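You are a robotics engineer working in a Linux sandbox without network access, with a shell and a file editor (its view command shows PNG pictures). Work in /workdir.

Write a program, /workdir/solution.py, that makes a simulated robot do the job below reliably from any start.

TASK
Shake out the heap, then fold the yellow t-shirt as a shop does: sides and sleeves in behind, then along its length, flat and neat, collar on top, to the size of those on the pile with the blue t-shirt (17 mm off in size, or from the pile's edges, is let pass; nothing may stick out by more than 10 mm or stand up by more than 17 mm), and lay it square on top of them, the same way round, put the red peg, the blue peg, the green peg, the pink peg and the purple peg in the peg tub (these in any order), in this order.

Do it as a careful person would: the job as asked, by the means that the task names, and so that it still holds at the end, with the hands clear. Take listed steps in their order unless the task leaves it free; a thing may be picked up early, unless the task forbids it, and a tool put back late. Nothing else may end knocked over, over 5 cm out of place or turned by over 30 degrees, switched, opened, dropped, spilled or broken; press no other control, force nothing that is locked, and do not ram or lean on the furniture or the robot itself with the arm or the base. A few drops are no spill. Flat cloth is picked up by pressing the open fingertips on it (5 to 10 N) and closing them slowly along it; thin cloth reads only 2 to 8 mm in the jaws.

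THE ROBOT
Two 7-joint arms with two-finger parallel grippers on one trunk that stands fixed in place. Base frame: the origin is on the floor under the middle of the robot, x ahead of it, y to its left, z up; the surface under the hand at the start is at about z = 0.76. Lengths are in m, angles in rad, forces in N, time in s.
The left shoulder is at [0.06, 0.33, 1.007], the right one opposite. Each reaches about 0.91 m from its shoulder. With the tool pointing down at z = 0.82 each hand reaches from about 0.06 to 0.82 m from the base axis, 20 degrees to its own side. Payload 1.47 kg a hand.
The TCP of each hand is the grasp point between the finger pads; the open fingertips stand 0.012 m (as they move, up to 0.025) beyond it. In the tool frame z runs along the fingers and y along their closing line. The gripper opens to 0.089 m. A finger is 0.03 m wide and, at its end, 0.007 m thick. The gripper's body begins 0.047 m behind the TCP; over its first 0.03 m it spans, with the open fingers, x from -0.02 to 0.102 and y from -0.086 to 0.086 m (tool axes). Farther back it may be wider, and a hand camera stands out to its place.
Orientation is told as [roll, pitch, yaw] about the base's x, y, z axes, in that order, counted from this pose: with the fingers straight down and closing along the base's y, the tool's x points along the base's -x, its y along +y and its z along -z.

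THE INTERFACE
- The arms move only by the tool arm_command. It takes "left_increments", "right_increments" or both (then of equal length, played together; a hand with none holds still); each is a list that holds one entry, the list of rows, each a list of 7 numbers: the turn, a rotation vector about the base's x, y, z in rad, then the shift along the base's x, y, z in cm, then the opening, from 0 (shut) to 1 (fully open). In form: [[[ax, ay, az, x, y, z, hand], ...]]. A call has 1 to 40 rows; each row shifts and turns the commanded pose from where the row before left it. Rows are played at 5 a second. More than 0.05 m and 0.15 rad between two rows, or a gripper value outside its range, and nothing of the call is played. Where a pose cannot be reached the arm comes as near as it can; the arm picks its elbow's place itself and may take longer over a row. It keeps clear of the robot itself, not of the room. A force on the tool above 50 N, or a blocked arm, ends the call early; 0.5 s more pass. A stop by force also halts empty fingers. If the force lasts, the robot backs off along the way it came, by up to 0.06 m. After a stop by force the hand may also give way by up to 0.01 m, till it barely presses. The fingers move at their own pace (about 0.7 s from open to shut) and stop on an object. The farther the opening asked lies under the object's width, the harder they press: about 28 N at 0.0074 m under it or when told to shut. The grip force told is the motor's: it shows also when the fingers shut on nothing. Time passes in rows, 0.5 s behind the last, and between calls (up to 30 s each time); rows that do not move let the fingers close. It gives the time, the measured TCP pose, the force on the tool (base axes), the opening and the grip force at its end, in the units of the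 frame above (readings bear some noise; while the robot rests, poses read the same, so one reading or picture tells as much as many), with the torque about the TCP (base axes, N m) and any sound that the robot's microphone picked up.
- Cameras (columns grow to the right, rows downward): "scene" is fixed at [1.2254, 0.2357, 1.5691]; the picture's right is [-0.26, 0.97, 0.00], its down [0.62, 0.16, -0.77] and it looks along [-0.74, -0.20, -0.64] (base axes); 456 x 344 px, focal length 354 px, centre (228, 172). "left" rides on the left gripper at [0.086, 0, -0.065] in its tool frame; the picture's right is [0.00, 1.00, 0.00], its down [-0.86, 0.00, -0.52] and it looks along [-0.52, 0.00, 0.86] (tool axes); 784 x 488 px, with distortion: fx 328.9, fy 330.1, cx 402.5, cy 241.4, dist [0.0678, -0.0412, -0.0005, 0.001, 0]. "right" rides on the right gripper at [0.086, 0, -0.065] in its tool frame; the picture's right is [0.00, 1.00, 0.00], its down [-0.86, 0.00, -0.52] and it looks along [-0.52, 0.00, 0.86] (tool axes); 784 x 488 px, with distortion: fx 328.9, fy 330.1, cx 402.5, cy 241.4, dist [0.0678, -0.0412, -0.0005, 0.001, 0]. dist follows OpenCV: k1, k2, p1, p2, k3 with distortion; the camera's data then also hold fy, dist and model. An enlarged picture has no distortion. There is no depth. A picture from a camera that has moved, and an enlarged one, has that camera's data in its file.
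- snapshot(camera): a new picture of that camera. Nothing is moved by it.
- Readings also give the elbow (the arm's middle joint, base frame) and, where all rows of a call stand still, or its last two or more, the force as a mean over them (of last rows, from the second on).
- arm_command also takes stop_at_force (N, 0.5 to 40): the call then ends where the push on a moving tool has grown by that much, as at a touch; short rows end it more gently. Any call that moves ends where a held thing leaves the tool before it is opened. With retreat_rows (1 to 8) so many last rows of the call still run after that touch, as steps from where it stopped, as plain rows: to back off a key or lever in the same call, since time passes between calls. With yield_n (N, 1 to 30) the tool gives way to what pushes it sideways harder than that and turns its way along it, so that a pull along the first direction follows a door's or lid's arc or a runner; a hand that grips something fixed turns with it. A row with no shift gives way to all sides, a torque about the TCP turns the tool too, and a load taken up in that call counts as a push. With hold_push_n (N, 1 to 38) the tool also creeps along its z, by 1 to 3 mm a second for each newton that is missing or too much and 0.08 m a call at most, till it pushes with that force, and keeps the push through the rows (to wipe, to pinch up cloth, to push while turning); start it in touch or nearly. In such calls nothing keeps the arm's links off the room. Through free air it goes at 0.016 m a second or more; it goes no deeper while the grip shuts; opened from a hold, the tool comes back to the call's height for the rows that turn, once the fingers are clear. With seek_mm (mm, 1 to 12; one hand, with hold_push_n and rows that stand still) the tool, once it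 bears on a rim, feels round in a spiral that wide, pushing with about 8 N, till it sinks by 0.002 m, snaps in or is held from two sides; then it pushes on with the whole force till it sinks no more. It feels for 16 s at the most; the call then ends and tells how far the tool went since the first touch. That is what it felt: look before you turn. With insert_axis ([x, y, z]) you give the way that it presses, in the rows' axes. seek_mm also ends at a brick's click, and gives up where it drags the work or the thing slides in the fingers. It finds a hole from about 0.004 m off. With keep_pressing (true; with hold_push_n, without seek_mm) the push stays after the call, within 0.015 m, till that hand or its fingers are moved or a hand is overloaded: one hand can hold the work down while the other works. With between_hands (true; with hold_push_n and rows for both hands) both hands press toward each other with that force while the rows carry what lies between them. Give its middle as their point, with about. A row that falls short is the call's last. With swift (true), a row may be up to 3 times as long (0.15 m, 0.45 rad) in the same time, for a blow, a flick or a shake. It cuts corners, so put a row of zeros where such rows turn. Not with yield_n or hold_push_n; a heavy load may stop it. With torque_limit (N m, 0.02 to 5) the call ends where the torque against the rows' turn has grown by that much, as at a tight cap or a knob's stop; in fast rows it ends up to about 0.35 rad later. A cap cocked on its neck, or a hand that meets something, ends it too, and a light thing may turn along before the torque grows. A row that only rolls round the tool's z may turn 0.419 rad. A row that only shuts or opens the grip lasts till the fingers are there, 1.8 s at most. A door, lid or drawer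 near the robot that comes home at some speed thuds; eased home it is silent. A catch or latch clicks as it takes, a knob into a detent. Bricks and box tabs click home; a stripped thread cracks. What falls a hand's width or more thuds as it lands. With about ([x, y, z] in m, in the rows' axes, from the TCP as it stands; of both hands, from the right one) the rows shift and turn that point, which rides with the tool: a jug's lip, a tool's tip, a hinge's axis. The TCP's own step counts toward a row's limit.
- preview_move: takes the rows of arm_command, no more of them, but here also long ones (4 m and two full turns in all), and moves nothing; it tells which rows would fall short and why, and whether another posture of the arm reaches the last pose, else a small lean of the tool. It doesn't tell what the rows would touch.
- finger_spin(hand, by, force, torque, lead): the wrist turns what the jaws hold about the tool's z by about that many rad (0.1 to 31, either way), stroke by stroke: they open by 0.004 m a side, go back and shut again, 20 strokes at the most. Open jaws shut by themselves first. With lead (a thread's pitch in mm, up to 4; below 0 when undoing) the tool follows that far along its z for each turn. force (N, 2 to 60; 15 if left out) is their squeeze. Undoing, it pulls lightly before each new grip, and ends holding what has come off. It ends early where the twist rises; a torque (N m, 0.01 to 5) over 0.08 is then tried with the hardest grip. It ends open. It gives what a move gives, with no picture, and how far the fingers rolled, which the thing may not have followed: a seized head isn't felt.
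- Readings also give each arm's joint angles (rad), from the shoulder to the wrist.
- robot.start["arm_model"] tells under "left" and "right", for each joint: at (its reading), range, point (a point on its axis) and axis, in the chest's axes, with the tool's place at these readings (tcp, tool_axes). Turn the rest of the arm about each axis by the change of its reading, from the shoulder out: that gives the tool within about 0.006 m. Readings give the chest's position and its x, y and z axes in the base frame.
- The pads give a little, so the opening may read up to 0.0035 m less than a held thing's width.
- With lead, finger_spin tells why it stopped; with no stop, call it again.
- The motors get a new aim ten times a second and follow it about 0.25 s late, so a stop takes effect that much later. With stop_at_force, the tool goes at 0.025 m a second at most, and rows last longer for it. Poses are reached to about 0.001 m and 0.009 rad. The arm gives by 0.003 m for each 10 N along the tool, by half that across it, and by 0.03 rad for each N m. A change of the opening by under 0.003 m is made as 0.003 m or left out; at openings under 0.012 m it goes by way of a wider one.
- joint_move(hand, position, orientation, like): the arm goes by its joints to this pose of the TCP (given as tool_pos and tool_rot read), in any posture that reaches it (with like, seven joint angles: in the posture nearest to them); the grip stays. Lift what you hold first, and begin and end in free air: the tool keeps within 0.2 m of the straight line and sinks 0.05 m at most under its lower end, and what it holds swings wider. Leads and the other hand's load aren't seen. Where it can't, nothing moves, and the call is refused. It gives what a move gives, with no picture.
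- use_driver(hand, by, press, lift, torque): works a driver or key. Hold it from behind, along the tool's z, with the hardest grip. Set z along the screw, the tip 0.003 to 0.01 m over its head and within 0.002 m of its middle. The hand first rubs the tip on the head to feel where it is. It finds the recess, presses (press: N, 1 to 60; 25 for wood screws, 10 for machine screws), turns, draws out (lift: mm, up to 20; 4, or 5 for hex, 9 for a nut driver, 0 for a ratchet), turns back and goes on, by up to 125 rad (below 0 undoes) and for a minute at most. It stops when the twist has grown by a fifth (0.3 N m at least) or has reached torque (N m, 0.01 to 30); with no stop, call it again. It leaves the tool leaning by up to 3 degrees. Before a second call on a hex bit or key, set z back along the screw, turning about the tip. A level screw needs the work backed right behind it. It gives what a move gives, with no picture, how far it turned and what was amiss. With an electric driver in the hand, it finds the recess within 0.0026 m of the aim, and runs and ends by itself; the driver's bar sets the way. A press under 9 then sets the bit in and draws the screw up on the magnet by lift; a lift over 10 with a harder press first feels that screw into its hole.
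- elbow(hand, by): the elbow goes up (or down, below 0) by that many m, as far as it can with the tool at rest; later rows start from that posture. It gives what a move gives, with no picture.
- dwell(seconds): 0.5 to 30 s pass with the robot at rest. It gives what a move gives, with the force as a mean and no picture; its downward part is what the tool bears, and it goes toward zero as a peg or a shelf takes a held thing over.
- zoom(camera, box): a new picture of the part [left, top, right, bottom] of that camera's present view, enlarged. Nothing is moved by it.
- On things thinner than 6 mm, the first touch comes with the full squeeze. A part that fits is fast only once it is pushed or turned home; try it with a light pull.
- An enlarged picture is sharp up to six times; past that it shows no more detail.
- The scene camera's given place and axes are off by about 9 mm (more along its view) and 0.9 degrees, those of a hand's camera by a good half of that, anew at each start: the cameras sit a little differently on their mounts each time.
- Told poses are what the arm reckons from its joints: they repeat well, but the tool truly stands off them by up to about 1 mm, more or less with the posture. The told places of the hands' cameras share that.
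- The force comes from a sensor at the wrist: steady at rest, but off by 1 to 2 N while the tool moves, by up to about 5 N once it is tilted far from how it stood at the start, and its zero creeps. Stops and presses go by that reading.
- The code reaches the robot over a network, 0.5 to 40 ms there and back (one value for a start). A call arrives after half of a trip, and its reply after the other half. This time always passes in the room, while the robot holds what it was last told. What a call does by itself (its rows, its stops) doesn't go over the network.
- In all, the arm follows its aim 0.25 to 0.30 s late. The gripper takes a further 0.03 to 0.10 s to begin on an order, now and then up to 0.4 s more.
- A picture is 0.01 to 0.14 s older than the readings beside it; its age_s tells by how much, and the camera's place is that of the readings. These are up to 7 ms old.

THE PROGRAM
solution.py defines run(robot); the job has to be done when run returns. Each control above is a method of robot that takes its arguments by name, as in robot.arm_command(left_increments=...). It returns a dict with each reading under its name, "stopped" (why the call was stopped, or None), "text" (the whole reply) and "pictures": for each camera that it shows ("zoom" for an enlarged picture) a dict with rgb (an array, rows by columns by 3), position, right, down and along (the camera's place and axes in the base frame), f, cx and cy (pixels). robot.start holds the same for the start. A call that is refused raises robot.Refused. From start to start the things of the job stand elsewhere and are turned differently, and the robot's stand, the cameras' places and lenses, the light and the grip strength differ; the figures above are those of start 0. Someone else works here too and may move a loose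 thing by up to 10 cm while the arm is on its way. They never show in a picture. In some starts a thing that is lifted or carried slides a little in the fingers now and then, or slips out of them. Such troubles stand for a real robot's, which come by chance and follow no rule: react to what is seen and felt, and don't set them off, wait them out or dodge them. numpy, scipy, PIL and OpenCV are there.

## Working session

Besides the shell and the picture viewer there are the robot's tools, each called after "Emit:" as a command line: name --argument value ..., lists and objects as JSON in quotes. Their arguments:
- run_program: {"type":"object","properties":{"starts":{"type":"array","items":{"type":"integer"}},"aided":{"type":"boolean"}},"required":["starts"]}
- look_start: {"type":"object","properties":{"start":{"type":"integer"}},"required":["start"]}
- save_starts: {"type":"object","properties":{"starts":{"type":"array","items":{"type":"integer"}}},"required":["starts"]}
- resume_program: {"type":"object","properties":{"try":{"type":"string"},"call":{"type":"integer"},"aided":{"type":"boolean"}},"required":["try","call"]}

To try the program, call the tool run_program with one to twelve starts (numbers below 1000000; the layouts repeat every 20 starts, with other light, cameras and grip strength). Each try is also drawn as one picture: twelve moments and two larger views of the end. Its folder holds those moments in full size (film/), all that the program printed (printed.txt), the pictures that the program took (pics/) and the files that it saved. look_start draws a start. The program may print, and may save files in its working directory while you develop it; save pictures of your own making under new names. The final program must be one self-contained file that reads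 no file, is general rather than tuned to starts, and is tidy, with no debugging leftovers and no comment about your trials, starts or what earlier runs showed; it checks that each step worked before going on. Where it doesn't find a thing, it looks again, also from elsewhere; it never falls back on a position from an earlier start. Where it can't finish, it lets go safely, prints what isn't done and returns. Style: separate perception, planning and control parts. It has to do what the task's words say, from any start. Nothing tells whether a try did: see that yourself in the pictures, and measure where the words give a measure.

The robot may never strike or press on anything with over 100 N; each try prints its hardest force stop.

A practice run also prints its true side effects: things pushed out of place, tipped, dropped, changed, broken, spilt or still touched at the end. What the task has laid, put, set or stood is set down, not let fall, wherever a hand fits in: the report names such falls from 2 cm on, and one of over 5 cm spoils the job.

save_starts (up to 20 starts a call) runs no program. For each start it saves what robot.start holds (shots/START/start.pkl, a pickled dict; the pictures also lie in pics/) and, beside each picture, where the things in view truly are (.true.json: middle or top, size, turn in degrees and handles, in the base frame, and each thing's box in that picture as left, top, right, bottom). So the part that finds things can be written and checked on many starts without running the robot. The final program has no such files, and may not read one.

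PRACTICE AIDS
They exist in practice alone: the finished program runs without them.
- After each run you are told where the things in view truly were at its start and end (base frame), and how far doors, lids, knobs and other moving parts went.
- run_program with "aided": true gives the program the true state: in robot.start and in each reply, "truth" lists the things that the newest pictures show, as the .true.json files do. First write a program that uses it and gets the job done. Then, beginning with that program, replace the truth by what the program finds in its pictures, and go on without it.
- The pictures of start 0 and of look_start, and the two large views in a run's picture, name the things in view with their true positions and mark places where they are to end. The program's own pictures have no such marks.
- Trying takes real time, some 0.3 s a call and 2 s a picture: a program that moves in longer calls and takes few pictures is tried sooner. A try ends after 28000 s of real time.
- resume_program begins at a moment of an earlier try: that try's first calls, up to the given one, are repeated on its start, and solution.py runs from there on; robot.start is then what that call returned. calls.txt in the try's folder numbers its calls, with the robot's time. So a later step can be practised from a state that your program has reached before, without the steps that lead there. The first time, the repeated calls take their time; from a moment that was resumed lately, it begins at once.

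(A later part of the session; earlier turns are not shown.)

Emit:
run_program --starts '[147,148,149,150,151,152,153,154,155,156,157,158]' --aided true

```text
start 147: the program ran to its end; ended at 576 s after 233 calls; force stops 0; side effects: none; picture: runs/021_start147/film.png
truly, at the start (base frame, m): yellow t-shirt middle [0.507, 0.421, 0.792], its own corners (two of the hem, then the upper outer ends) [[0.586, 0.425, 0.761], [0.514, 0.417, 0.761], [0.457, 0.519, 0.761], [0.562, 0.344, 0.761]], the middle of its top edge [0.422, 0.444, 0.765], 20% lying open; red peg middle [0.644, -0.21, 0.774], turned 95.0 degrees; peg tub top [0.689, -0.352, 0.764], turned -88.0 degrees; blue peg middle [0.666, -0.102, 0.774], turned 88.0 degrees; green peg middle [0.694, -0.209, 0.774], turned 94.0 degrees; pink peg middle [0.716, -0.1, 0.774], turned 90.0 degrees; purple peg middle [0.744, -0.207, 0.774], turned 96.0 degrees; folded blue t-shirt middle [0.451, -0.219, 0.791], turned -90.0 degrees; folded white t-shirt middle [0.461, -0.216, 0.77], turned -92.0 degrees; lid middle [0.65, -0.505, 0.997], turned 90.0 degrees; orange flask middle [0.65, -0.505, 0.884], turned 90.0 degrees; little wooden board middle [0.693, -0.155, 0.764], turned 2.0 degrees; peg tub middle [0.689, -0.352, 0.785], turned -88.0 degrees
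truly, at the end (base frame, m): yellow t-shirt middle [0.549, 0.192, 0.765], its own corners (two of the hem, then the upper outer ends) [[0.29, 0.149, 0.775], [0.409, 0.005, 0.762], [0.639, 0.259, 0.761], [0.501, 0.414, 0.772]], the middle of its top edge [0.719, 0.282, 0.762], 75% lying open; red peg middle [0.644, -0.21, 0.774], turned 95.0 degrees; peg tub top [0.689, -0.352, 0.764], turned -88.0 degrees; blue peg middle [0.666, -0.102, 0.774], turned 88.0 degrees; green peg middle [0.694, -0.209, 0.774], turned 94.0 degrees; pink peg middle [0.716, -0.1, 0.774], turned 90.0 degrees; purple peg middle [0.744, -0.207, 0.774], turned 96.0 degrees; folded blue t-shirt middle [0.451, -0.219, 0.791], turned -90.0 degrees; folded white t-shirt middle [0.461, -0.216, 0.77], turned -92.0 degrees; lid middle [0.65, -0.505, 0.997], turned 90.0 degrees
Not done: folding the t-shirt on to the pile
Not done: putting the pegs in the tub

start 148: the program ran to its end; ended at 576 s after 227 calls; force stops 0; side effects: none; picture: runs/021_start148/film.png
truly, at the start (base frame, m): yellow t-shirt middle [0.507, 0.421, 0.792], its own corners (two of the hem, then the upper outer ends) [[0.586, 0.425, 0.761], [0.514, 0.417, 0.761], [0.457, 0.519, 0.761], [0.562, 0.344, 0.761]], the middle of its top edge [0.422, 0.444, 0.765], 20% lying open; red peg middle [0.641, -0.219, 0.774], turned 92.0 degrees; peg tub top [0.714, -0.382, 0.764], turned -87.0 degrees; blue peg middle [0.668, -0.111, 0.774], turned 85.0 degrees; green peg middle [0.691, -0.22, 0.774], turned 91.0 degrees; pink peg middle [0.718, -0.112, 0.774], turned 87.0 degrees; purple peg middle [0.741, -0.221, 0.774], turned 93.0 degrees; folded blue t-shirt middle [0.455, -0.226, 0.791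], turned -89.0 degrees; folded white t-shirt middle [0.465, -0.222, 0.77], turned -91.0 degrees; lid middle [0.65, -0.505, 0.997], turned 90.0 degrees; little wooden board middle [0.692, -0.166, 0.764], turned -1.0 degrees; orange flask middle [0.65, -0.505, 0.884], turned 90.0 degrees
truly, at the end (base frame, m): yellow t-shirt middle [0.556, 0.167, 0.768], its own corners (two of the hem, then the upper outer ends) [[0.334, 0.1, 0.762], [0.453, -0.037, 0.764], [0.65, 0.251, 0.761], [0.485, 0.361, 0.769]], the middle of its top edge [0.723, 0.269, 0.762], 70% lying open; red peg middle [0.641, -0.219, 0.774], turned 92.0 degrees; peg tub top [0.714, -0.382, 0.764], turned -87.0 degrees; blue peg middle [0.668, -0.111, 0.774], turned 85.0 degrees; green peg middle [0.691, -0.22, 0.774], turned 91.0 degrees; pink peg middle [0.718, -0.112, 0.774], turned 87.0 degrees; purple peg middle [0.741, -0.221, 0.774], turned 93.0 degrees; folded blue t-shirt middle [0.448, -0.224, 0.791], turned -87.0 degrees; folded white t-shirt middle [0.459, -0.219, 0.77], turned -90.0 degrees; lid middle [0.65, -0.505, 0.997], turned 90.0 degrees
Not done: folding the t-shirt on to the pile
Not done: putting the pegs in the tub

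start 149: the program ran to its end; ended at 555 s after 241 calls; force stops 0; side effects: none; picture: runs/021_start149/film.png
truly, at the start (base frame, m): yellow t-shirt middle [0.513, 0.439, 0.792], its own corners (two of the hem, then the upper outer ends) [[0.434, 0.435, 0.761], [0.506, 0.443, 0.761], [0.562, 0.341, 0.761], [0.458, 0.516, 0.761]], the middle of its top edge [0.597, 0.416, 0.765], 20% lying open; red peg middle [0.628, -0.219, 0.774], turned 93.0 degrees; peg tub top [0.7, -0.364, 0.764], turned -91.0 degrees; blue peg middle [0.653, -0.111, 0.774], turned 86.0 degrees; green peg middle [0.678, -0.219, 0.774], turned 92.0 degrees; pink peg middle [0.703, -0.111, 0.774], turned 88.0 degrees; purple peg middle [0.728, -0.219, 0.774], turned 94.0 degrees; folded blue t-shirt middle [0.447, -0.218, 0.791], turned -94.0 degrees; folded white t-shirt middle [0.457, -0.219, 0.77], turned -96.0 degrees; lid middle [0.65, -0.505, 0.997], turned 90.0 degrees; little wooden board middle [0.678, -0.165, 0.764], turned 0.0 degrees; orange flask middle [0.65, -0.505, 0.884], turned 90.0 degrees; peg tub middle [0.7, -0.364, 0.785], turned -91.0 degrees
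truly, at the end (base frame, m): yellow t-shirt middle [0.433, -0.217, 0.815], its own corners (two of the hem, then the upper outer ends) [[0.495, -0.159, 0.806], [0.475, -0.301, 0.82], [0.503, -0.201, 0.812], [0.512, -0.204, 0.804]], the middle of its top edge [0.555, -0.232, 0.803], 32% lying open; red peg middle [0.628, -0.219, 0.774], turned 93.0 degrees; peg tub top [0.7, -0.364, 0.764], turned -91.0 degrees; blue peg middle [0.653, -0.111, 0.774], turned 86.0 degrees; green peg middle [0.678, -0.219, 0.774], turned 92.0 degrees; pink peg middle [0.703, -0.111, 0.774], turned 88.0 degrees; purple peg middle [0.728, -0.219, 0.774], turned 94.0 degrees; folded blue t-shirt middle [0.446, -0.218, 0.791], turned -94.0 degrees; folded white t-shirt middle [0.456, -0.219, 0.77], turned -96.0 degrees; lid middle [0.65, -0.505, 0.997], turned 90.0 degrees

start 150: the program ran to its end; ended at 583 s after 251 calls; force stops 0; side effects: none; picture: runs/021_start150/film.png
truly, at the start (base frame, m): yellow t-shirt middle [0.513, 0.439, 0.792], its own corners (two of the hem, then the upper outer ends) [[0.434, 0.435, 0.761], [0.506, 0.443, 0.761], [0.562, 0.341, 0.761], [0.458, 0.516, 0.761]], the middle of its top edge [0.597, 0.416, 0.765], 20% lying open; red peg middle [0.638, -0.215, 0.774], turned 91.0 degrees; peg tub top [0.694, -0.371, 0.764], turned -90.0 degrees; blue peg middle [0.667, -0.108, 0.774], turned 84.0 degrees; green peg middle [0.688, -0.217, 0.774], turned 90.0 degrees; pink peg middle [0.717, -0.11, 0.774], turned 86.0 degrees; purple peg middle [0.738, -0.218, 0.774], turned 92.0 degrees; lid middle [0.65, -0.505, 0.997], turned 90.0 degrees; lid middle [0.68, -0.635, 0.985], turned 90.0 degrees; orange flask middle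 [0.65, -0.505, 0.884], turned 90.0 degrees; drinking bottle middle [0.68, -0.635, 0.876], turned 90.0 degrees
truly, at the end (base frame, m): yellow t-shirt middle [0.443, -0.205, 0.813], its own corners (two of the hem, then the upper outer ends) [[0.517, -0.153, 0.809], [0.505, -0.243, 0.813], [0.533, -0.198, 0.803], [0.512, -0.222, 0.803]], the middle of its top edge [0.563, -0.209, 0.803], 32% lying open; red peg middle [0.638, -0.215, 0.774], turned 91.0 degrees; peg tub top [0.694, -0.371, 0.764], turned -90.0 degrees; blue peg middle [0.667, -0.108, 0.774], turned 84.0 degrees; green peg middle [0.688, -0.217, 0.774], turned 90.0 degrees; pink peg middle [0.717, -0.11, 0.774], turned 86.0 degrees; purple peg middle [0.738, -0.218, 0.774], turned 92.0 degrees; folded blue t-shirt middle [0.452, -0.205, 0.791], turned -93.0 degrees; folded white t-shirt middle [0.462, -0.204, 0.77], turned -95.0 degrees; lid middle [0.65, -0.505, 0.997], turned 90.0 degrees

start 151: the program ran to its end; ended at 564 s after 235 calls; force stops 0; side effects: none; picture: runs/021_start151/film.png
truly, at the start (base frame, m): yellow t-shirt middle [0.507, 0.421, 0.792], its own corners (two of the hem, then the upper outer ends) [[0.586, 0.425, 0.761], [0.514, 0.417, 0.761], [0.457, 0.519, 0.761], [0.562, 0.344, 0.761]], the middle of its top edge [0.422, 0.444, 0.765], 20% lying open; red peg middle [0.638, -0.21, 0.774], turned 92.0 degrees; peg tub top [0.694, -0.361, 0.764], turned -74.0 degrees; blue peg middle [0.664, -0.102, 0.774], turned 85.0 degrees; green peg middle [0.688, -0.21, 0.774], turned 91.0 degrees; pink peg middle [0.714, -0.103, 0.774], turned 87.0 degrees; purple peg middle [0.738, -0.211, 0.774], turned 93.0 degrees; folded blue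 t-shirt middle [0.447, -0.206, 0.791], turned -92.0 degrees; folded white t-shirt middle [0.457, -0.205, 0.77], turned -95.0 degrees; lid middle [0.65, -0.505, 0.997], turned 90.0 degrees; orange flask middle [0.65, -0.505, 0.884], turned 90.0 degrees; little wooden board middle [0.689, -0.156, 0.764], turned -1.0 degrees; peg tub middle [0.694, -0.361, 0.785], turned -74.0 degrees
truly, at the end (base frame, m): yellow t-shirt middle [0.548, 0.197, 0.765], its own corners (two of the hem, then the upper outer ends) [[0.335, 0.102, 0.762], [0.436, -0.034, 0.771], [0.759, 0.083, 0.762], [0.622, 0.259, 0.769]], the middle of its top edge [0.691, 0.334, 0.762], 76% lying open; red peg middle [0.645, -0.197, 0.774], turned 90.0 degrees; peg tub top [0.694, -0.361, 0.764], turned -74.0 degrees; blue peg middle [0.675, -0.09, 0.774], turned 83.0 degrees; green peg middle [0.695, -0.199, 0.774], turned 89.0 degrees; pink peg middle [0.725, -0.092, 0.774], turned 85.0 degrees; purple peg middle [0.745, -0.201, 0.774], turned 91.0 degrees; folded blue t-shirt middle [0.447, -0.206, 0.791], turned -92.0 degrees; folded white t-shirt middle [0.457, -0.205, 0.77], turned -95.0 degrees; lid middle [0.65, -0.505, 0.997], turned 90.0 degrees
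Not done: folding the t-shirt on to the pile
Not done: putting the pegs in the tub

start 152: the program ran to its end; ended at 414 s after 171 calls; force stops 0; side effects: none; picture: runs/021_start152/film.png
truly, at the start (base frame, m): yellow t-shirt middle [0.507, 0.421, 0.792], its own corners (two of the hem, then the upper outer ends) [[0.586, 0.425, 0.761], [0.514, 0.417, 0.761], [0.458, 0.519, 0.761], [0.562, 0.344, 0.761]], the middle of its top edge [0.423, 0.444, 0.765], 20% lying open; red peg middle [0.631, -0.217, 0.774], turned 94.0 degrees; peg tub top [0.696, -0.381, 0.764], turned -96.0 degrees; blue peg middle [0.655, -0.109, 0.774], turned 87.0 degrees; green peg middle [0.681, -0.216, 0.774], turned 93.0 degrees; pink peg middle [0.705, -0.108, 0.774], turned 89.0 degrees; purple peg middle [0.731, -0.216, 0.774], turned 95.0 degrees; lid middle [0.65, -0.505, 0.997], turned 90.0 degrees; lid middle [0.68, -0.635, 0.985], turned 90.0 degrees; orange flask middle [0.65, -0.505, 0.884], turned 90.0 degrees; drinking bottle middle [0.68, -0.635, 0.876], turned 90.0 degrees
truly, at the end (base frame, m): yellow t-shirt middle [0.422, -0.205, 0.814], its own corners (two of the hem, then the upper outer ends) [[0.49, -0.166, 0.803], [0.467, -0.274, 0.813], [0.501, -0.197, 0.813], [0.489, -0.232, 0.803]], the middle of its top edge [0.551, -0.206, 0.803], 29% lying open; red peg middle [0.631, -0.217, 0.774], turned 94.0 degrees; peg tub top [0.696, -0.381, 0.764], turned -96.0 degrees; blue peg middle [0.655, -0.109, 0.774], turned 87.0 degrees; green peg middle [0.681, -0.216, 0.774], turned 93.0 degrees; pink peg middle [0.705, -0.108, 0.774], turned 89.0 degrees; purple peg middle [0.731, -0.216, 0.774], turned 95.0 degrees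; folded blue t-shirt middle [0.436, -0.199, 0.791], turned -89.0 degrees; folded white t-shirt middle [0.446, -0.195, 0.77], turned -92.0 degrees; lid middle [0.65, -0.505, 0.997], turned 90.0 degrees

start 153: the program ran to its end; ended at 583 s after 236 calls; force stops 0; side effects: none; picture: runs/021_start153/film.png
truly, at the start (base frame, m): yellow t-shirt middle [0.513, 0.439, 0.792], its own corners (two of the hem, then the upper outer ends) [[0.434, 0.435, 0.761], [0.506, 0.443, 0.761], [0.562, 0.341, 0.761], [0.458, 0.516, 0.761]], the middle of its top edge [0.597, 0.416, 0.765], 20% lying open; red peg middle [0.628, -0.219, 0.774], turned 93.0 degrees; peg tub top [0.696, -0.356, 0.764], turned -86.0 degrees; blue peg middle [0.653, -0.111, 0.774], turned 86.0 degrees; green peg middle [0.678, -0.219, 0.774], turned 92.0 degrees; pink peg middle [0.703, -0.111, 0.774], turned 88.0 degrees; purple peg middle [0.728, -0.219, 0.774], turned 94.0 degrees; folded blue t-shirt middle [0.446, -0.185, 0.791], turned -88.0 degrees; folded white t-shirt middle [0.456, -0.181, 0.77], turned -91.0 degrees; lid middle [0.65, -0.505, 0.997], turned 90.0 degrees; orange flask middle [0.65, -0.505, 0.884], turned 90.0 degrees; little wooden board middle [0.678, -0.165, 0.764], turned 0.0 degrees; peg tub middle [0.696, -0.356, 0.785], turned -86.0 degrees
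truly, at the end (base frame, m): yellow t-shirt middle [0.556, 0.172, 0.765], its own corners (two of the hem, then the upper outer ends) [[0.323, 0.111, 0.762], [0.406, 0.0, 0.765], [0.637, 0.254, 0.763], [0.509, 0.404, 0.761]], the middle of its top edge [0.734, 0.272, 0.762], 75% lying open; red peg middle [0.658, -0.186, 0.774], turned 88.0 degrees; peg tub top [0.696, -0.356, 0.764], turned -86.0 degrees; blue peg middle [0.692, -0.081, 0.774], turned 82.0 degrees; green peg middle [0.709, -0.192, 0.774], turned 87.0 degrees; pink peg middle [0.742, -0.087, 0.774], turned 84.0 degrees; purple peg middle [0.758, -0.197, 0.774], turned 90.0 degrees; folded blue t-shirt middle [0.446, -0.185, 0.791], turned -88.0 degrees; folded white t-shirt middle [0.456, -0.181, 0.77], turned -91.0 degrees; lid middle [0.65, -0.505, 0.997], turned 90.0 degrees
Not done: folding the t-shirt on to the pile
Not done: putting the pegs in the tub

start 154: the program ran to its end; ended at 571 s after 237 calls; force stops 0; side effects: none; picture: runs/021_start154/film.png
truly, at the start (base frame, m): yellow t-shirt middle [0.407, 0.421, 0.792], its own corners (two of the hem, then the upper outer ends) [[0.486, 0.425, 0.761], [0.414, 0.417, 0.761], [0.357, 0.519, 0.761], [0.462, 0.344, 0.761]], the middle of its top edge [0.322, 0.444, 0.765], 20% lying open; red peg middle [0.528, -0.219, 0.774], turned 93.0 degrees; peg tub top [0.587, -0.382, 0.764], turned -87.0 degrees; blue peg middle [0.553, -0.111, 0.774], turned 86.0 degrees; green peg middle [0.578, -0.219, 0.774], turned 92.0 degrees; pink peg middle [0.603, -0.111, 0.774], turned 88.0 degrees; purple peg middle [0.628, -0.219, 0.774], turned 94.0 degrees; folded blue t-shirt middle [0.338, -0.227, 0.791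], turned -88.0 degrees; folded white t-shirt middle [0.349, -0.222, 0.77], turned -90.0 degrees; little wooden board middle [0.578, -0.165, 0.764], turned 0.0 degrees; lid middle [0.55, -0.505, 0.997], turned 90.0 degrees; peg tub middle [0.587, -0.382, 0.785], turned -87.0 degrees; orange flask middle [0.55, -0.505, 0.884], turned 90.0 degrees
truly, at the end (base frame, m): yellow t-shirt middle [0.452, 0.174, 0.764], its own corners (two of the hem, then the upper outer ends) [[0.687, 0.235, 0.769], [0.545, -0.031, 0.777], [0.243, 0.019, 0.767], [0.46, 0.43, 0.765]], the middle of its top edge [0.273, 0.263, 0.763], 90% lying open; red peg middle [0.529, -0.218, 0.774], turned 93.0 degrees; peg tub top [0.587, -0.382, 0.764], turned -87.0 degrees; blue peg middle [0.554, -0.111, 0.774], turned 86.0 degrees; green peg middle [0.579, -0.219, 0.774], turned 92.0 degrees; pink peg middle [0.604, -0.111, 0.774], turned 88.0 degrees; purple peg middle [0.629, -0.219, 0.774], turned 94.0 degrees; folded blue t-shirt middle [0.338, -0.227, 0.791], turned -88.0 degrees; folded white t-shirt middle [0.349, -0.222, 0.77], turned -90.0 degrees; lid middle [0.55, -0.505, 0.997], turned 90.0 degrees
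Not done: folding the t-shirt on to the pile
Not done: putting the pegs in the tub

start 155: the program ran to its end; ended at 498 s after 217 calls; force stops 0; side effects: none; picture: runs/021_start155/film.png
truly, at the start (base frame, m): yellow t-shirt middle [0.513, 0.439, 0.792], its own corners (two of the hem, then the upper outer ends) [[0.434, 0.435, 0.761], [0.506, 0.443, 0.761], [0.562, 0.341, 0.761], [0.458, 0.516, 0.761]], the middle of its top edge [0.597, 0.416, 0.765], 20% lying open; red peg middle [0.636, -0.214, 0.774], turned 93.0 degrees; peg tub top [0.703, -0.358, 0.764], turned -96.0 degrees; blue peg middle [0.662, -0.106, 0.774], turned 86.0 degrees; green peg middle [0.686, -0.214, 0.774], turned 92.0 degrees; pink peg middle [0.712, -0.106, 0.774], turned 88.0 degrees; purple peg middle [0.736, -0.214, 0.774], turned 94.0 degrees; folded blue t-shirt middle [0.452, -0.21, 0.791], turned -89.0 degrees; folded white t-shirt middle [0.462, -0.206, 0.77], turned -92.0 degrees; little wooden board middle [0.686, -0.16, 0.764], turned 0.0 degrees; lid middle [0.65, -0.505, 0.997], turned 90.0 degrees; peg tub middle [0.703, -0.358, 0.785], turned -96.0 degrees; orange flask middle [0.65, -0.505, 0.884], turned 90.0 degrees
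truly, at the end (base frame, m): yellow t-shirt middle [0.438, -0.208, 0.814], its own corners (two of the hem, then the upper outer ends) [[0.505, -0.179, 0.816], [0.499, -0.259, 0.812], [0.507, -0.184, 0.815], [0.497, -0.23, 0.822]], the middle of its top edge [0.559, -0.196, 0.803], 31% lying open; red peg middle [0.636, -0.214, 0.774], turned 93.0 degrees; peg tub top [0.703, -0.358, 0.764], turned -96.0 degrees; blue peg middle [0.662, -0.106, 0.774], turned 86.0 degrees; green peg middle [0.686, -0.214, 0.774], turned 92.0 degrees; pink peg middle [0.712, -0.106, 0.774], turned 88.0 degrees; purple peg middle [0.736, -0.214, 0.774], turned 94.0 degrees; folded blue t-shirt middle [0.451, -0.21, 0.791], turned -89.0 degrees; folded white t-shirt middle [0.462, -0.206, 0.77], turned -92.0 degrees; lid middle [0.65, -0.505, 0.997], turned 90.0 degrees

start 156: the program ran to its end; ended at 567 s after 243 calls; force stops 0; side effects: none; picture: runs/021_start156/film.png
truly, at the start (base frame, m): yellow t-shirt middle [0.513, 0.439, 0.792], its own corners (two of the hem, then the upper outer ends) [[0.434, 0.435, 0.761], [0.506, 0.443, 0.761], [0.562, 0.341, 0.761], [0.458, 0.516, 0.761]], the middle of its top edge [0.597, 0.416, 0.765], 20% lying open; red peg middle [0.628, -0.219, 0.774], turned 93.0 degrees; peg tub top [0.688, -0.369, 0.764], turned -97.0 degrees; blue peg middle [0.653, -0.111, 0.774], turned 86.0 degrees; green peg middle [0.678, -0.219, 0.774], turned 92.0 degrees; pink peg middle [0.703, -0.111, 0.774], turned 88.0 degrees; purple peg middle [0.728, -0.219, 0.774], turned 94.0 degrees; lid middle [0.65, -0.505, 0.997], turned 90.0 degrees; lid middle [0.68, -0.635, 0.985], turned 90.0 degrees; orange flask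 middle [0.65, -0.505, 0.884], turned 90.0 degrees; drinking bottle middle [0.68, -0.635, 0.876], turned 90.0 degrees
truly, at the end (base frame, m): yellow t-shirt middle [0.424, -0.2, 0.815], its own corners (two of the hem, then the upper outer ends) [[0.491, -0.131, 0.806], [0.486, -0.26, 0.817], [0.479, -0.165, 0.806], [0.494, -0.231, 0.819]], the middle of its top edge [0.547, -0.202, 0.803], 30% lying open; red peg middle [0.628, -0.219, 0.774], turned 93.0 degrees; peg tub top [0.688, -0.369, 0.764], turned -97.0 degrees; blue peg middle [0.653, -0.111, 0.774], turned 86.0 degrees; green peg middle [0.678, -0.219, 0.774], turned 92.0 degrees; pink peg middle [0.703, -0.111, 0.774], turned 88.0 degrees; purple peg middle [0.728, -0.219, 0.774], turned 94.0 degrees; folded blue t-shirt middle [0.439, -0.205, 0.791], turned -91.0 degrees; folded white t-shirt middle [0.45, -0.203, 0.77], turned -94.0 degrees; lid middle [0.65, -0.505, 0.997], turned 90.0 degrees

start 157: the program ran to its end; ended at 569 s after 229 calls; force stops 0; side effects: none; picture: runs/021_start157/film.png
truly, at the start (base frame, m): yellow t-shirt middle [0.513, 0.439, 0.792], its own corners (two of the hem, then the upper outer ends) [[0.434, 0.435, 0.761], [0.506, 0.443, 0.761], [0.562, 0.341, 0.761], [0.458, 0.516, 0.761]], the middle of its top edge [0.597, 0.416, 0.765], 20% lying open; red peg middle [0.628, -0.219, 0.774], turned 93.0 degrees; peg tub top [0.679, -0.382, 0.764], turned -95.0 degrees; blue peg middle [0.653, -0.111, 0.774], turned 86.0 degrees; green peg middle [0.678, -0.219, 0.774], turned 92.0 degrees; pink peg middle [0.703, -0.111, 0.774], turned 88.0 degrees; purple peg middle [0.728, -0.219, 0.774], turned 94.0 degrees; folded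 blue t-shirt middle [0.444, -0.203, 0.791], turned -86.0 degrees; folded white t-shirt middle [0.456, -0.196, 0.77], turned -88.0 degrees; lid middle [0.65, -0.505, 0.997], turned 90.0 degrees; little wooden board middle [0.678, -0.165, 0.764], turned 0.0 degrees; orange flask middle [0.65, -0.505, 0.884], turned 90.0 degrees; peg tub middle [0.679, -0.382, 0.785], turned -95.0 degrees
truly, at the end (base frame, m): yellow t-shirt middle [0.542, 0.186, 0.765], its own corners (two of the hem, then the upper outer ends) [[0.339, 0.095, 0.768], [0.416, -0.023, 0.774], [0.737, 0.064, 0.767], [0.642, 0.247, 0.761]], the middle of its top edge [0.692, 0.317, 0.762], 73% lying open; red peg middle [0.628, -0.219, 0.774], turned 93.0 degrees; peg tub top [0.679, -0.382, 0.764], turned -95.0 degrees; blue peg middle [0.653, -0.111, 0.774], turned 86.0 degrees; green peg middle [0.678, -0.219, 0.774], turned 92.0 degrees; pink peg middle [0.703, -0.111, 0.774], turned 88.0 degrees; purple peg middle [0.728, -0.219, 0.774], turned 94.0 degrees; folded blue t-shirt middle [0.444, -0.203, 0.791], turned -86.0 degrees; folded white t-shirt middle [0.456, -0.196, 0.77], turned -88.0 degrees; lid middle [0.65, -0.505, 0.997], turned 90.0 degrees
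Not done: folding the t-shirt on to the pile
Not done: putting the pegs in the tub

start 158: the program ran to its end; ended at 642 s after 273 calls; force stops 0; side effects: none; picture: runs/021_start158/film.png
truly, at the start (base frame, m): yellow t-shirt middle [0.513, 0.439, 0.792], its own corners (two of the hem, then the upper outer ends) [[0.434, 0.435, 0.761], [0.506, 0.443, 0.761], [0.562, 0.341, 0.761], [0.458, 0.516, 0.761]], the middle of its top edge [0.597, 0.416, 0.765], 20% lying open; red peg middle [0.633, -0.204, 0.774], turned 94.0 degrees; peg tub top [0.696, -0.357, 0.764], turned -88.0 degrees; blue peg middle [0.655, -0.096, 0.774], turned 87.0 degrees; green peg middle [0.683, -0.203, 0.774], turned 93.0 degrees; pink peg middle [0.705, -0.095, 0.774], turned 89.0 degrees; purple peg middle [0.733, -0.202, 0.774], turned 95.0 degrees; folded blue t-shirt middle [0.44, -0.206, 0.791], turned -88.0 degrees; folded white t-shirt middle [0.45, -0.202, 0.77], turned -90.0 degrees; lid middle [0.65, -0.505, 0.997], turned 90.0 degrees; orange flask middle [0.65, -0.505, 0.884], turned 90.0 degrees
truly, at the end (base frame, m): yellow t-shirt middle [0.43, -0.206, 0.812], its own corners (two of the hem, then the upper outer ends) [[0.495, -0.151, 0.803], [0.499, -0.259, 0.809], [0.489, -0.178, 0.806], [0.498, -0.242, 0.812]], the middle of its top edge [0.556, -0.195, 0.798], 32% lying open; red peg middle [0.633, -0.204, 0.774], turned 94.0 degrees; peg tub top [0.696, -0.357, 0.764], turned -88.0 degrees; blue peg middle [0.655, -0.096, 0.774], turned 87.0 degrees; green peg middle [0.683, -0.203, 0.774], turned 93.0 degrees; pink peg middle [0.705, -0.095, 0.774], turned 89.0 degrees; purple peg middle [0.733, -0.202, 0.774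], turned 95.0 degrees; folded blue t-shirt middle [0.437, -0.206, 0.791], turned -88.0 degrees; folded white t-shirt middle [0.447, -0.202, 0.77], turned -90.0 degrees; lid middle [0.65, -0.505, 0.997], turned 90.0 degrees
```

```bash
cd /workdir && cp -r src src_021 && cp solution.py solution_021.py && for d in runs/021_start*; do echo "== $d"; grep -E "TAKE|HANG|TROUBLE|MISFIT|PATTED|STOP " $d/notes.txt | grep -v "STOP.*force\b.*stop_at" | awk '{ if ($4=="TAKE") printf "%s(%s) ", $5 ($5=="first"||$5=="second"?"":""), $2; else if ($4=="HANG") printf "shake(%s) ", $2; else if ($4=="MISFIT") printf "MISFIT "; else if ($4=="TROUBLE") printf "TROUBLE "; }' | tr -d '[' ; echo; done
```

```text
== runs/021_start147
shake(43s) shake(89s) shake(136s) shake(186s) shake(233s) shake(290s) side(342s) shake(384s) shake(432s) shake(480s) side(531s) first(561s) 
== runs/021_start148
shake(42s) hem(83s) side(116s) side(147s) first(176s) second(200s) stack(230s) MISFIT shake(280s) shake(327s) side(378s) side(413s) first(441s) side(469s) side(500s) side(533s) first(560s) 
== runs/021_start149
shake(44s) side(90s) first(117s) second(141s) side(166s) side(198s) first(227s) second(250s) stack(278s) MISFIT shake(356s) hem(404s) side(439s) first(467s) second(491s) stack(520s) MISFIT 
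== runs/021_start150
shake(44s) side(93s) first(122s) second(147s) stack(178s) MISFIT shake(224s) shake(267s) side(315s) first(342s) second(364s) side(387s) first(418s) side(442s) first(472s) first(496s) second(520s) stack(548s) MISFIT 
== runs/021_start151
shake(43s) shake(92s) shake(134s) shake(183s) hem(230s) side(266s) TROUBLE TROUBLE shake(306s) side(353s) shake(392s) TROUBLE shake(445s) side(493s) first(527s) first(549s) 
== runs/021_start152
shake(43s) hem(89s) side(126s) side(159s) first(189s) second(211s) side(235s) side(268s) first(298s) second(323s) stack(352s) MISFIT 
== runs/021_start153
shake(44s) side(92s) first(120s) second(144s) stack(173s) MISFIT shake(229s) shake(279s) shake(322s) shake(372s) shake(421s) hem(468s) side(503s) side(541s) first(569s) 
== runs/021_start154
shake(44s) shake(88s) shake(136s) shake(185s) shake(237s) corner(283s) corner(318s) shake(362s) TROUBLE shake(415s) shake(466s) shake(509s) hem(550s) 
== runs/021_start155
shake(44s) shake(92s) corner(140s) side(175s) side(212s) first(240s) second(263s) stack(293s) TROUBLE TROUBLE shake(334s) side(383s) first(411s) second(432s) stack(462s) MISFIT 
== runs/021_start156
shake(42s) shake(85s) shake(136s) shake(178s) shake(226s) shake(269s) hem(329s) side(365s) side(404s) first(433s) side(457s) first(486s) second(508s) stack(538s) MISFIT 
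== runs/021_start157
shake(40s) side(92s) first(119s) second(142s) stack(169s) MISFIT shake(231s) shake(275s) side(321s) first(349s) second(371s) side(393s) side(426s) side(456s) first(484s) second(506s) side(524s) first(553s) 
== runs/021_start158
shake(39s) shake(84s) corner(135s) side(171s) first(203s) first(227s) second(249s) stack(277s) MISFIT shake(331s) hem(378s) side(411s) first(440s) side(472s) first(500s) first(525s) second(549s) stack(583s) MISFIT 
```

```bash
cd /workdir && cat src/a_head.py src/b_see.py src/c_shirt.py src/c_things.py
```

```text
"""Shake out and fold the yellow t-shirt, lay it on the pile, then put the pegs in the tub."""
import itertools
from collections import namedtuple

import cv2
import numpy as np
from scipy import ndimage
from scipy.optimize import least_squares
from scipy.spatial.transform import Rotation

TABLE_Z = 0.76
HANDS = ('left', 'right')
SIDE = {'left': 1, 'right': -1}
SHOULDER = {'left': np.array([0.06, 0.33, 1.007]), 'right': np.array([0.06, -0.33, 1.007])}
FULL_GAP = 0.089
CAMERA_MOUNT = np.array([0.086, 0.0, -0.065])
CAMERA_TILT = 31.0
TOOL_DOWN = np.diag([-1.0, 1.0, -1.0])

# The cut of the t-shirt.
NECK_HALF = 0.053
BODY_HALF = 0.157
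BODY_LENGTH = 0.43
FOLD_ANGLE = 37.0

# The other things; hues are in degrees.
PILE_HUES = (188, 222)
PILE_RIM = 0.004
TUB_HUES = (141, 180)
PEG_HUES = {'red': (353, 374), 'blue': (208, 236), 'green': (95, 138), 'pink': (318, 351), 'purple': (252, 300)}
TUB_HEIGHT = 0.05
PEG_LENGTH = 0.074


class Trouble(Exception):
    """A step did not go as planned."""


def vec(*values):
    return np.array(values, float)


def norm(v):
    return float(np.linalg.norm(v))


def unit(v):
    return np.asarray(v, float) / (norm(v) + 1e-12)


def heading(degrees):
    return vec(np.cos(np.radians(degrees)), np.sin(np.radians(degrees)))


def bearing(v):
    return float(np.degrees(np.arctan2(v[1], v[0])))


def normal(v):
    """The vector turned a quarter turn anticlockwise."""
    return vec(-v[1], v[0])


def nearest_angle(angle, reference, period=360.0):
    return reference + (angle - reference + period / 2) % period - period / 2


# ---------------------------------------------------------------- perception: cameras


class Picture:
    """A camera's picture, with the correction of its mount and its white applied."""

    def __init__(self, data, mount=np.zeros(6), white=np.ones(3)):
        self.rgb = np.ascontiguousarray(data['rgb'], np.uint8)
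        self.white = white
        axes = np.array([data['right'], data['down'], data['along']], float).T
        self.origin = np.array(data['position'], float) + axes @ mount[:3]
        self.axes = axes @ Rotation.from_rotvec(mount[3:]).as_matrix()
        self.lens = np.array([[data['f'], 0, data['cx'] - 0.5],
                              [0, data.get('fy', data['f']), data['cy'] - 0.5], [0, 0, 1]])
        self.dist = np.array(data.get('dist', np.zeros(5)), float)

    def project(self, points):
        local = (np.asarray(points, float) - self.origin) @ self.axes
        depth = np.maximum(local[..., 2], 1e-3)
        x, y = local[..., 0] / depth, local[..., 1] / depth
        r2 = x * x + y * y
        k1, k2, p1, p2, k3 = self.dist
        radial = 1 + r2 * (k1 + r2 * (k2 + r2 * k3))
        u = self.lens[0, 0] * (x * radial + 2 * p1 * x * y + p2 * (r2 + 2 * x * x)) + self.lens[0, 2]
        v = self.lens[1, 1] * (y * radial + p1 * (r2 + 2 * y * y) + 2 * p2 * x * y) + self.lens[1, 2]
        return np.where((r2 < 2.3)[..., None], np.stack([u, v], -1), -1e4)

    def local_rays(self, pixels):
        flat = cv2.undistortPoints(np.asarray(pixels, float).reshape(-1, 1, 2), self.lens, self.dist)
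        rays = np.c_[flat.reshape(-1, 2), np.ones(len(flat))]
        return rays / np.linalg.norm(rays, axis=1)[:, None]

    def sample(self, points):
        """White-balanced colours at a grid of points in the room; black outside the picture."""
        pixels = self.project(points).astype(np.float32)
        colours = cv2.remap(self.rgb, pixels[..., 0], pixels[..., 1], cv2.INTER_LINEAR)
        return (colours / self.white).astype(np.float32)


class TopView:
    """A picture redrawn on a level plane: rows run along x, columns along y."""

    def __init__(self, picture, low, high, z=TABLE_Z, step=0.001):
        self.low, self.step, self.z = np.asarray(low, float), step, z
        x, y = np.meshgrid(np.arange(low[0], high[0], step), np.arange(low[1], high[1], step), indexing='ij')
        self.points = np.dstack([x, y])
        self.colours = picture.sample(np.dstack([x, y, np.full_like(x, z)]))

    def outline(self, mask):
        """The anticlockwise outer contour of a one-piece mask, in metres."""
        contours, _ = cv2.findContours(mask.astype(np.uint8), cv2.RETR_EXTERNAL, cv2.CHAIN_APPROX_NONE)
        points = self.low + self.step * max(contours, key=cv2.contourArea)[:, 0, ::-1]
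        return points if cv2.contourArea(points.astype(np.float32), True) > 0 else points[::-1]

    def at(self, image, points):
        index = (np.asarray(points) - self.low) / self.step
        return ndimage.map_coordinates(image, np.moveaxis(index, -1, 0), order=1, mode='nearest')


def closest_approach(origin_a, rays_a, origin_b, rays_b):
    """Where pairs of unit rays come nearest: the midpoints and the signed gaps."""
    base = origin_b - origin_a
    cross = np.cross(rays_a, rays_b)
    square = np.maximum((cross ** 2).sum(-1), 1e-12)
    along_a = (np.cross(base, rays_b) * cross).sum(-1) / square
    along_b = (np.cross(base, rays_a) * cross).sum(-1) / square
    middle = (origin_a + rays_a * along_a[..., None] + origin_b + rays_b * along_b[..., None]) / 2
    return middle, (base * cross).sum(-1) / np.sqrt(square)


def calibrate_mount(shots):
    """The shift and turn of a hand camera on its mount that make its pictures of the table agree."""
    pictures = [Picture(shot) for shot in shots]
    sift = cv2.SIFT_create(nfeatures=2500, contrastThreshold=0.015)
    features = [sift.detectAndCompute(cv2.cvtColor(p.rgb, cv2.COLOR_RGB2GRAY), None) for p in pictures]
    pairs = []
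    for i, j in itertools.combinations(range(len(shots)), 2):
        if min(len(features[i][0]), len(features[j][0])) < 10:
            continue
        matches = [best for best, second in cv2.BFMatcher().knnMatch(features[i][1], features[j][1], k=2)
                   if best.distance < 0.75 * second.distance]
        if not matches:
            continue
        a, b = pictures[i], pictures[j]
        rays_a = a.local_rays([features[i][0][m.queryIdx].pt for m in matches])
        rays_b = b.local_rays([features[j][0][m.trainIdx].pt for m in matches])
        points, gaps = closest_approach(a.origin, rays_a @ a.axes.T, b.origin, rays_b @ b.axes.T)
        good = (np.abs(gaps) < 0.03) & (np.abs(points[:, 2] - TABLE_Z - 0.04) < 0.11)
        pairs.append((i, j, rays_a[good], rays_b[good]))

    def residuals(scaled):
        placed = [Picture(shot, scaled * spread) for shot in shots]
        gaps = [closest_approach(placed[i].origin, rays_a @ placed[i].axes.T,
                                 placed[j].origin, rays_b @ placed[j].axes.T)[1]
                for i, j, rays_a, rays_b in pairs]
        return np.concatenate([np.concatenate(gaps) / tolerance, scaled])

    spread = vec(0.004, 0.004, 0.004, 0.007, 0.007, 0.007)
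    scaled = np.zeros(6)
    if sum(len(pair[2]) for pair in pairs) >= 25:
        for tolerance in (0.004, 0.0015, 0.0007):
            scaled = least_squares(residuals, scaled, loss='cauchy').x
    return scaled * spread


def table_white(shot, centre):
    """The colour of the table, which is the commonest pale colour round a point of it."""
    colours = TopView(Picture(shot), centre - (0.15, 0.25), centre + (0.2, 0.25), step=0.004).colours.reshape(-1, 3)
    pale = colours[(colours.min(1) > 0.62 * colours.max(1)) & (colours.max(1) > 60)]
    bright = pale[pale[:, 1] >= np.percentile(pale[:, 1], 30)]
    return np.median(bright, 0)


# ---------------------------------------------------------------- perception: colours and shapes


def is_yellow(colours):
    red, green, blue = np.moveaxis(colours + 0.004, -1, 0)
    return (red > 0.16) & (blue < 0.72 * green) & (blue < 0.56 * red) & (green > 0.58 * red) & (green < 0.93 * red)


def is_table(colours):
    return (colours.min(-1) > 0.82 * colours.max(-1)) & (colours[..., 1] > 0.45)


def has_hue(colours, hues, saturation=0.28):
    hue, vivid, value = np.moveaxis(cv2.cvtColor(colours, cv2.COLOR_RGB2HSV), -1, 0)
    return ((hue - hues[0]) % 360 <= hues[1] - hues[0]) & (vivid > saturation) & (value > 0.1)


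def pieces(mask, least=1):
    """The connected pieces of a mask, largest first."""
    count, labels, stats, _ = cv2.connectedComponentsWithStats(mask.astype(np.uint8), connectivity=4)
    order = sorted(range(1, count), key=lambda i: -stats[i, cv2.CC_STAT_AREA])
    return [labels == i for i in order if stats[i, cv2.CC_STAT_AREA] >= least]


def opened(mask, size):
    kernel = cv2.getStructuringElement(cv2.MORPH_ELLIPSE, (size, size))
    return cv2.morphologyEx(mask.astype(np.uint8), cv2.MORPH_OPEN, kernel) > 0


def closed(mask, size):
    return ~opened(~mask, size)


class Shape:
    """One piece of a top view."""

    def __init__(self, view, mask):
        self.view = view
        self.mask = ndimage.binary_fill_holes(mask)
        self.outline = view.outline(self.mask)
        inside, outside = ndimage.distance_transform_edt(self.mask), ndimage.distance_transform_edt(~self.mask)
        self.depth = view.step * (inside - outside)
        self.area = self.mask.sum() * view.step ** 2
        self.centre = view.points[self.mask].mean(0)

    def depth_at(self, points):
        """How far points lie inside the outline; below zero outside it."""
        return self.view.at(self.depth, points)

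    def extreme(self, direction):
        return self.outline[np.argmax(self.outline @ direction)]

    def nearest(self, point):
        return self.outline[np.argmin(np.linalg.norm(self.outline - point, axis=1))]

    def within(self, tip, depth):
        """The point that far inside the shape from a point of its outline."""
        near = self.mask & (np.linalg.norm(self.view.points - tip, axis=-1) < 2 * depth)
        return tip + depth * unit(self.view.points[near].mean(0) - tip)


# ---------------------------------------------------------------- perception: the table


def find_table_edge(picture):
    """The x of the table's near edge in front of the left arm."""
    view = TopView(picture, (0.1, 0.0), (0.6, 0.45), step=0.002)
    found = pieces(opened(is_table(view.colours), 5), 5000)
    if not found:
        raise Trouble('the table is not in view')
    seen = found[0].any(0)
    return float(np.median(view.points[found[0].argmax(0)[seen], 0, 0]))


def find_free_limit(picture, edge):
    """The least y at which the table is clear of the things that stand before the right arm."""
    view = TopView(picture, (edge + 0.04, -0.3), (edge + 0.44, 0.06), TABLE_Z + 0.01, step=0.002)
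    things = pieces(opened(has_hue(view.colours, (0, 360), 0.24), 5), 500)
    return max([-0.07] + [view.points[thing][:, 1].max() for thing in things]) + 0.025


# ---------------------------------------------------------------- perception: the t-shirt

Collar = namedtuple('Collar', 'frame half_width neck_error shoulder_error')
Side = namedtuple('Side', 'sign tip frame clean error')
Panel = namedtuple('Panel', 'frame length width waver')


class Frame:
    """Coordinates on the shirt: s down from the middle between the neck points, t across."""

    def __init__(self, origin, down):
        self.origin, self.down, self.across = np.asarray(origin, float), unit(down), normal(unit(down))

    def at(self, s, t):
        return self.origin + np.multiply.outer(s, self.down) + np.multiply.outer(t, self.across)

    def of(self, points):
        offset = np.asarray(points) - self.origin
        return offset @ self.down, offset @ self.across


def rms(misfits):
    return float(np.sqrt(np.mean(np.minimum(np.abs(misfits), 0.012) ** 2)))


def find_cloth(picture, edge, z=TABLE_Z + 0.004):
    view = TopView(picture, (edge - 0.03, -0.45), (edge + 0.51, 0.78), z)
    found = pieces(opened(is_yellow(view.colours), 3), 4000)
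    if not found:
        raise Trouble('the yellow t-shirt is not in view')
    vivid = view.colours[..., 2] < 0.42 * view.colours[..., 0]
    return Shape(view, max(found, key=lambda piece: (piece & vivid).sum()))


def hanging_view(picture, top, across, half_width, drop):
    """The points and colours of an upright plane that hangs from a point."""
    heights, offsets = np.meshgrid(np.arange(top[2] - drop, top[2] - 0.02, 0.0015),
                                   np.arange(-half_width, half_width, 0.0015), indexing='ij')
    points = np.dstack([top[:2] + offsets[..., None] * across, heights])
    return points, picture.sample(points)


def find_low_end(picture, holder):
    """The ray from the camera to the lowest end of the cloth that hangs from a point, if that is in view."""
    points, colours = hanging_view(picture, holder, normal(unit(holder[:2] - picture.origin[:2])), 0.14, 0.62)
    heights = points[..., 2]
    found = pieces(opened(is_yellow(colours) & (colours[..., 2] < 0.45 * colours[..., 0]), 3), 150)
    if not found:
        return None
    cloth = max(found[:3], key=lambda piece: (heights[piece] - heights.min()).sum())
    lowest = heights[cloth].min()
    end = points[cloth & (heights < lowest + 0.025)].mean(0)
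    end[2] = lowest
    return unit(end - picture.origin)


def printed_area(colours, cloth):
    """How many pixels of a filled mask of the cloth show the print that is on its front."""
    marks = opened(cloth & ~is_yellow(colours) & (colours.max(-1) > 0.3), 5)
    return int(marks.sum())


def hangs_facing(picture, top, across):
    """Whether the shirt that hangs from a line shows its front to a camera."""
    _, colours = hanging_view(picture, top, across, 0.25, 0.3)
    found = pieces(opened(is_yellow(colours), 3), 2000)
    return bool(found) and printed_area(colours, ndimage.binary_fill_holes(found[0])) > 60


def lies_face_up(cloth, frame):
    s, t = frame.of(cloth.view.points)
    return printed_area(cloth.view.colours, cloth.mask & (np.abs(s - 0.15) < 0.08) & (np.abs(t) < 0.09)) > 350


def find_collar(cloth, expected=None):
    """The stretch of the outline that best fits a neckline with a shoulder beside it.

    Where the shirt is expected to lie in some frame, only the outline near that frame's origin is searched.
    The errors are in metres; those of the shoulders are keyed by the sign of t.
    """
    share = np.linspace(-1, 1, 13)
    beyond = vec(0.006, 0.015, 0.03, 0.045, 0.06, 0.075, 0.09)
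    fall = np.interp(beyond, (0, 0.015, 0.082, 0.132), (0, 0.012, 0.046, 0.075))
    probes = vec(-0.004, 0.004)[:, None]

    def misfit(frame, half):
        def along(s, t):
            return (cloth.depth_at(frame.at(s + probes, t + 0 * probes)) - 0.85 * probes).ravel()
        return (along(0.015 * (1 - share ** 2), half * share),
                {side: along(fall, side * (half + beyond)) for side in (1, -1)})

    def cost(frame, half):
        neck, shoulders = misfit(frame, half)
        better, worse = sorted(rms(values) for values in shoulders.values())
        return 1.5 * rms(neck) + better + 0.15 * worse

    def frame_of(x):
        return Frame(x[:2], heading(np.degrees(x[2])))

    guesses = []
    outline = cloth.outline[::2]
    for i, first in enumerate(outline):
        ahead = np.roll(outline, -i, 0)[:110]
        last = ahead[np.argmax(np.linalg.norm(ahead - first, axis=1) >= 2 * NECK_HALF - 0.003)]
        x = vec(*(first + last) / 2, np.radians(bearing(normal(last - first))), NECK_HALF - 0.0015)
        astray = bool(expected) and (frame_of(x).down @ expected.down < 0.8 or norm(x[:2] - expected.origin) > 0.06)
        guesses.append((cost(frame_of(x), x[3]) + astray, x))
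    fits = []
    for _, x in sorted(guesses, key=lambda guess: guess[0])[:8]:
        def residuals(x):
            neck, shoulders = misfit(frame_of(x), x[3])
            return np.r_[1.5 * neck, shoulders[1], shoulders[-1], 0.7 * (x[3] - NECK_HALF)]
        x = least_squares(residuals, x, loss='cauchy', f_scale=0.002, x_scale=(0.01, 0.01, 0.1, 0.01), max_nfev=15).x
        fits.append((cost(frame_of(x), x[3]) + max(0.0, abs(x[3] - NECK_HALF) - 0.007), x))
    x = min(fits, key=lambda fit: fit[0])[1]
    neck, shoulders = misfit(frame_of(x), x[3])
    return Collar(frame_of(x), x[3], rms(neck), {side: rms(values) for side, values in shoulders.items()})


def is_sound(cloth, collar):
    """Whether a collar fits well enough, with a whole shirt below it, to be believed without other signs."""
    s = collar.frame.of(cloth.outline)[0]
    return (collar.neck_error + min(collar.shoulder_error.values()) < 0.0064
            and cloth.area > 0.07 and s.min() > -0.03 and s.max() > 0.35)


def find_side(cloth, collar, side):
    """One side of the shirt from the shoulder to the hem corner, or None where either is not seen.

    Its frame is fitted to the hem corner; it is clean when that corner and the sleeve lie spread out.
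    """
    neck = collar.frame.at(0, side * collar.half_width)
    tip = cloth.extreme(collar.frame.down + 0.8 * side * collar.frame.across)
    astray = norm(tip - collar.frame.at(BODY_LENGTH, side * BODY_HALF))
    if collar.shoulder_error[side] > 0.0036 or abs(norm(tip - neck) - 0.44) > 0.07 or astray > 0.14:
        return None
    cut = np.vstack([np.linspace((-0.15, 0), (-0.015, 0), 8), np.linspace((0, -0.015), (0, -0.09), 6)]) * (1, side)
    angle = bearing(tip - neck) - side * bearing((BODY_LENGTH, BODY_HALF - NECK_HALF))
    fit = least_squares(lambda x: cloth.depth_at(Frame(x[:2], heading(x[2])).at(*cut.T)), vec(*tip, angle),
                        loss='soft_l1', f_scale=0.003, x_scale=(0.01, 0.01, 5), max_nfev=25)
    corner = Frame(fit.x[:2], heading(fit.x[2]))
    sleeve = collar.frame.at(vec(0.09, 0.14), side * vec(0.16, 0.18))
    clean = (rms(fit.fun) < 0.0032 and corner.down @ collar.frame.down > 0.88
             and abs(norm(corner.origin - neck) - 0.445) < 0.03 and cloth.depth_at(sleeve).min() > 0)
    return Side(side, tip, Frame(corner.at(-BODY_LENGTH, -side * BODY_HALF), corner.down), clean, rms(fit.fun))


def fit_edge(shape, frame, side, first, last):
    """The line t(s) of the outline on one side between two values of s, and its worst departure from that."""
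    s, t = frame.of(shape.outline)
    chosen = (s > first) & (s < last) & (side * t > 0.03)
    if chosen.sum() < 20:
        raise Trouble('an edge of the t-shirt is not in view')
    line = np.polyfit(s[chosen], t[chosen], 1)
    return line, float(np.abs(t[chosen] - np.polyval(line, s[chosen])).max())


def fit_panel(shape, down):
    """The place and size of a shirt with its sides folded in, from a rough idea of its direction."""
    frame = Frame(shape.centre, down)
    for _ in range(3):
        s = frame.of(shape.outline)[0]
        edges = [fit_edge(shape, frame, side, s.min() + 0.055, s.max() - 0.025) for side in (1, -1)]
        slope, offset = (edges[0][0] + edges[1][0]) / 2
        frame = Frame(frame.at(0, offset), frame.down + slope * frame.across)
    s, t = frame.of(shape.outline)
    return Panel(Frame(frame.at(s.min(), 0), frame.down), np.ptp(s) + shape.view.step,
                 np.ptp(t) + shape.view.step, max(edge[1] for edge in edges))


def find_hem(cloth):
    """The shirt's frame from its hem, where that lies straight with both corners free; else None."""
    corners = cv2.approxPolyDP((cloth.outline * 1000).astype(np.float32), 6, True)[:, 0] / 1000
    cut = np.vstack([np.linspace((0, -0.9), (0, 0.9), 11), np.linspace((-0.02, 1), (-0.13, 1), 6),
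                     np.linspace((-0.02, -1), (-0.13, -1), 6)])

    def misfit(x):
        return cloth.depth_at(Frame(x[:2], heading(x[2])).at(cut[:, 0], cut[:, 1] * x[3]))

    guesses = [vec(*(first + last) / 2, bearing(last - first) - 90, norm(last - first) / 2)
               for first, last in itertools.permutations(corners, 2) if 0.24 < norm(last - first) < 0.35]
    fits = [least_squares(misfit, x, loss='soft_l1', f_scale=0.003, x_scale=(0.01, 0.01, 5, 0.01), max_nfev=20)
            for x in sorted(guesses, key=lambda x: rms(misfit(x)))[:6]]
    for fit in sorted(fits, key=lambda fit: rms(fit.fun)):
        frame = Frame(fit.x[:2] - BODY_LENGTH * heading(fit.x[2]), heading(fit.x[2]))
        beyond = frame.of(cloth.outline)[0].max() - BODY_LENGTH
        if rms(fit.fun) < 0.0065 and 0.13 < fit.x[3] < 0.175 and beyond < 0.025 and cloth.area > 0.07:
            note('   hem', rms(fit.fun), fit.x[3])
            return frame
    return None


# ---------------------------------------------------------------- perception: pile, pegs and tub

Box = namedtuple('Box', 'centre angle length width')


def bounding_box(points):
    """The least rectangle round some points; the angle is that of its length."""
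    centre, size, angle = cv2.minAreaRect((points * 1000).astype(np.float32))
    return Box(vec(*centre) / 1000, angle + 90 * (size[1] > size[0]), max(size) / 1000, min(size) / 1000)


def right_half(picture, edge, z):
    return TopView(picture, (edge - 0.02, -0.62), (edge + 0.56, 0.12), z)


def find_blue_shirt(picture, edge, z):
    view = right_half(picture, edge, z)
    found = pieces(opened(has_hue(view.colours, PILE_HUES), 3), 15000)
    if not found:
        raise Trouble('the blue t-shirt is not in view')
    return Shape(view, found[0])


def find_pile_level(pictures, edge):
    """The height of the blue t-shirt's outline, from two pictures taken side by side above it."""
    z = TABLE_Z + 0.03
    sights = []
    for picture in pictures:
        sights += picture.origin, unit(vec(*find_blue_shirt(picture, edge, z).centre, z) - picture.origin)
    return float(closest_approach(*sights)[0][2])


def find_pile(picture, edge, z):
    """The blue t-shirt as a panel whose origin is at its collar, with the shaded rim round it."""
    shape = find_blue_shirt(picture, edge, z)
    box = bounding_box(shape.outline)
    ways = [heading(box.angle), -heading(box.angle)]
    collar_end = min(ways, key=lambda way: ((shape.view.points[shape.mask] - box.centre) @ way
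                                            > box.length / 2 - 0.02).sum())
    seen = fit_panel(shape, -collar_end)
    return Panel(Frame(seen.frame.at(-PILE_RIM, 0), seen.frame.down), seen.length + 2 * PILE_RIM,
                 seen.width + 2 * PILE_RIM, seen.waver)


def find_tub(picture, edge):
    view = right_half(picture, edge, TABLE_Z + TUB_HEIGHT)
    found = pieces(opened(has_hue(view.colours, TUB_HUES), 3), 700)
    if not found or found[0].sum() < 3000:
        raise Trouble('the peg tub is not in view')
    middle = view.points[found[0]].mean(0)
    points = [view.points[piece] for piece in found]
    return bounding_box(np.vstack([part for part in points if norm(part.mean(0) - middle) < 0.1]))


def find_pegs(picture, edge, z=TABLE_Z + 0.016):
    """The pegs in view, by colour."""
    view = right_half(picture, edge, z)
    pegs = {}
    for name, hues in PEG_HUES.items():
        mask = opened(closed(has_hue(view.colours, hues), 7), 3)
        boxes = [bounding_box(view.points[piece]) for piece in pieces(mask, 450)]
        boxes = [box for box in boxes if 0.055 < box.length < 0.1 and 0.01 < box.width < 0.032]
        if boxes:
            pegs[name] = min(boxes, key=lambda box: abs(box.length - PEG_LENGTH))
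    return pegs


def shows_in_tub(picture, tub, name):
    """Whether some of a peg is seen within the tub's rim."""
    view = TopView(picture, tub.centre - 0.1, tub.centre + 0.1, TABLE_Z + TUB_HEIGHT)
    inside = np.abs(Frame(tub.centre, heading(tub.angle)).of(view.points)).max(0) < tub.width / 2
    return opened(inside & has_hue(view.colours, PEG_HUES[name]), 3).sum() > 60
```

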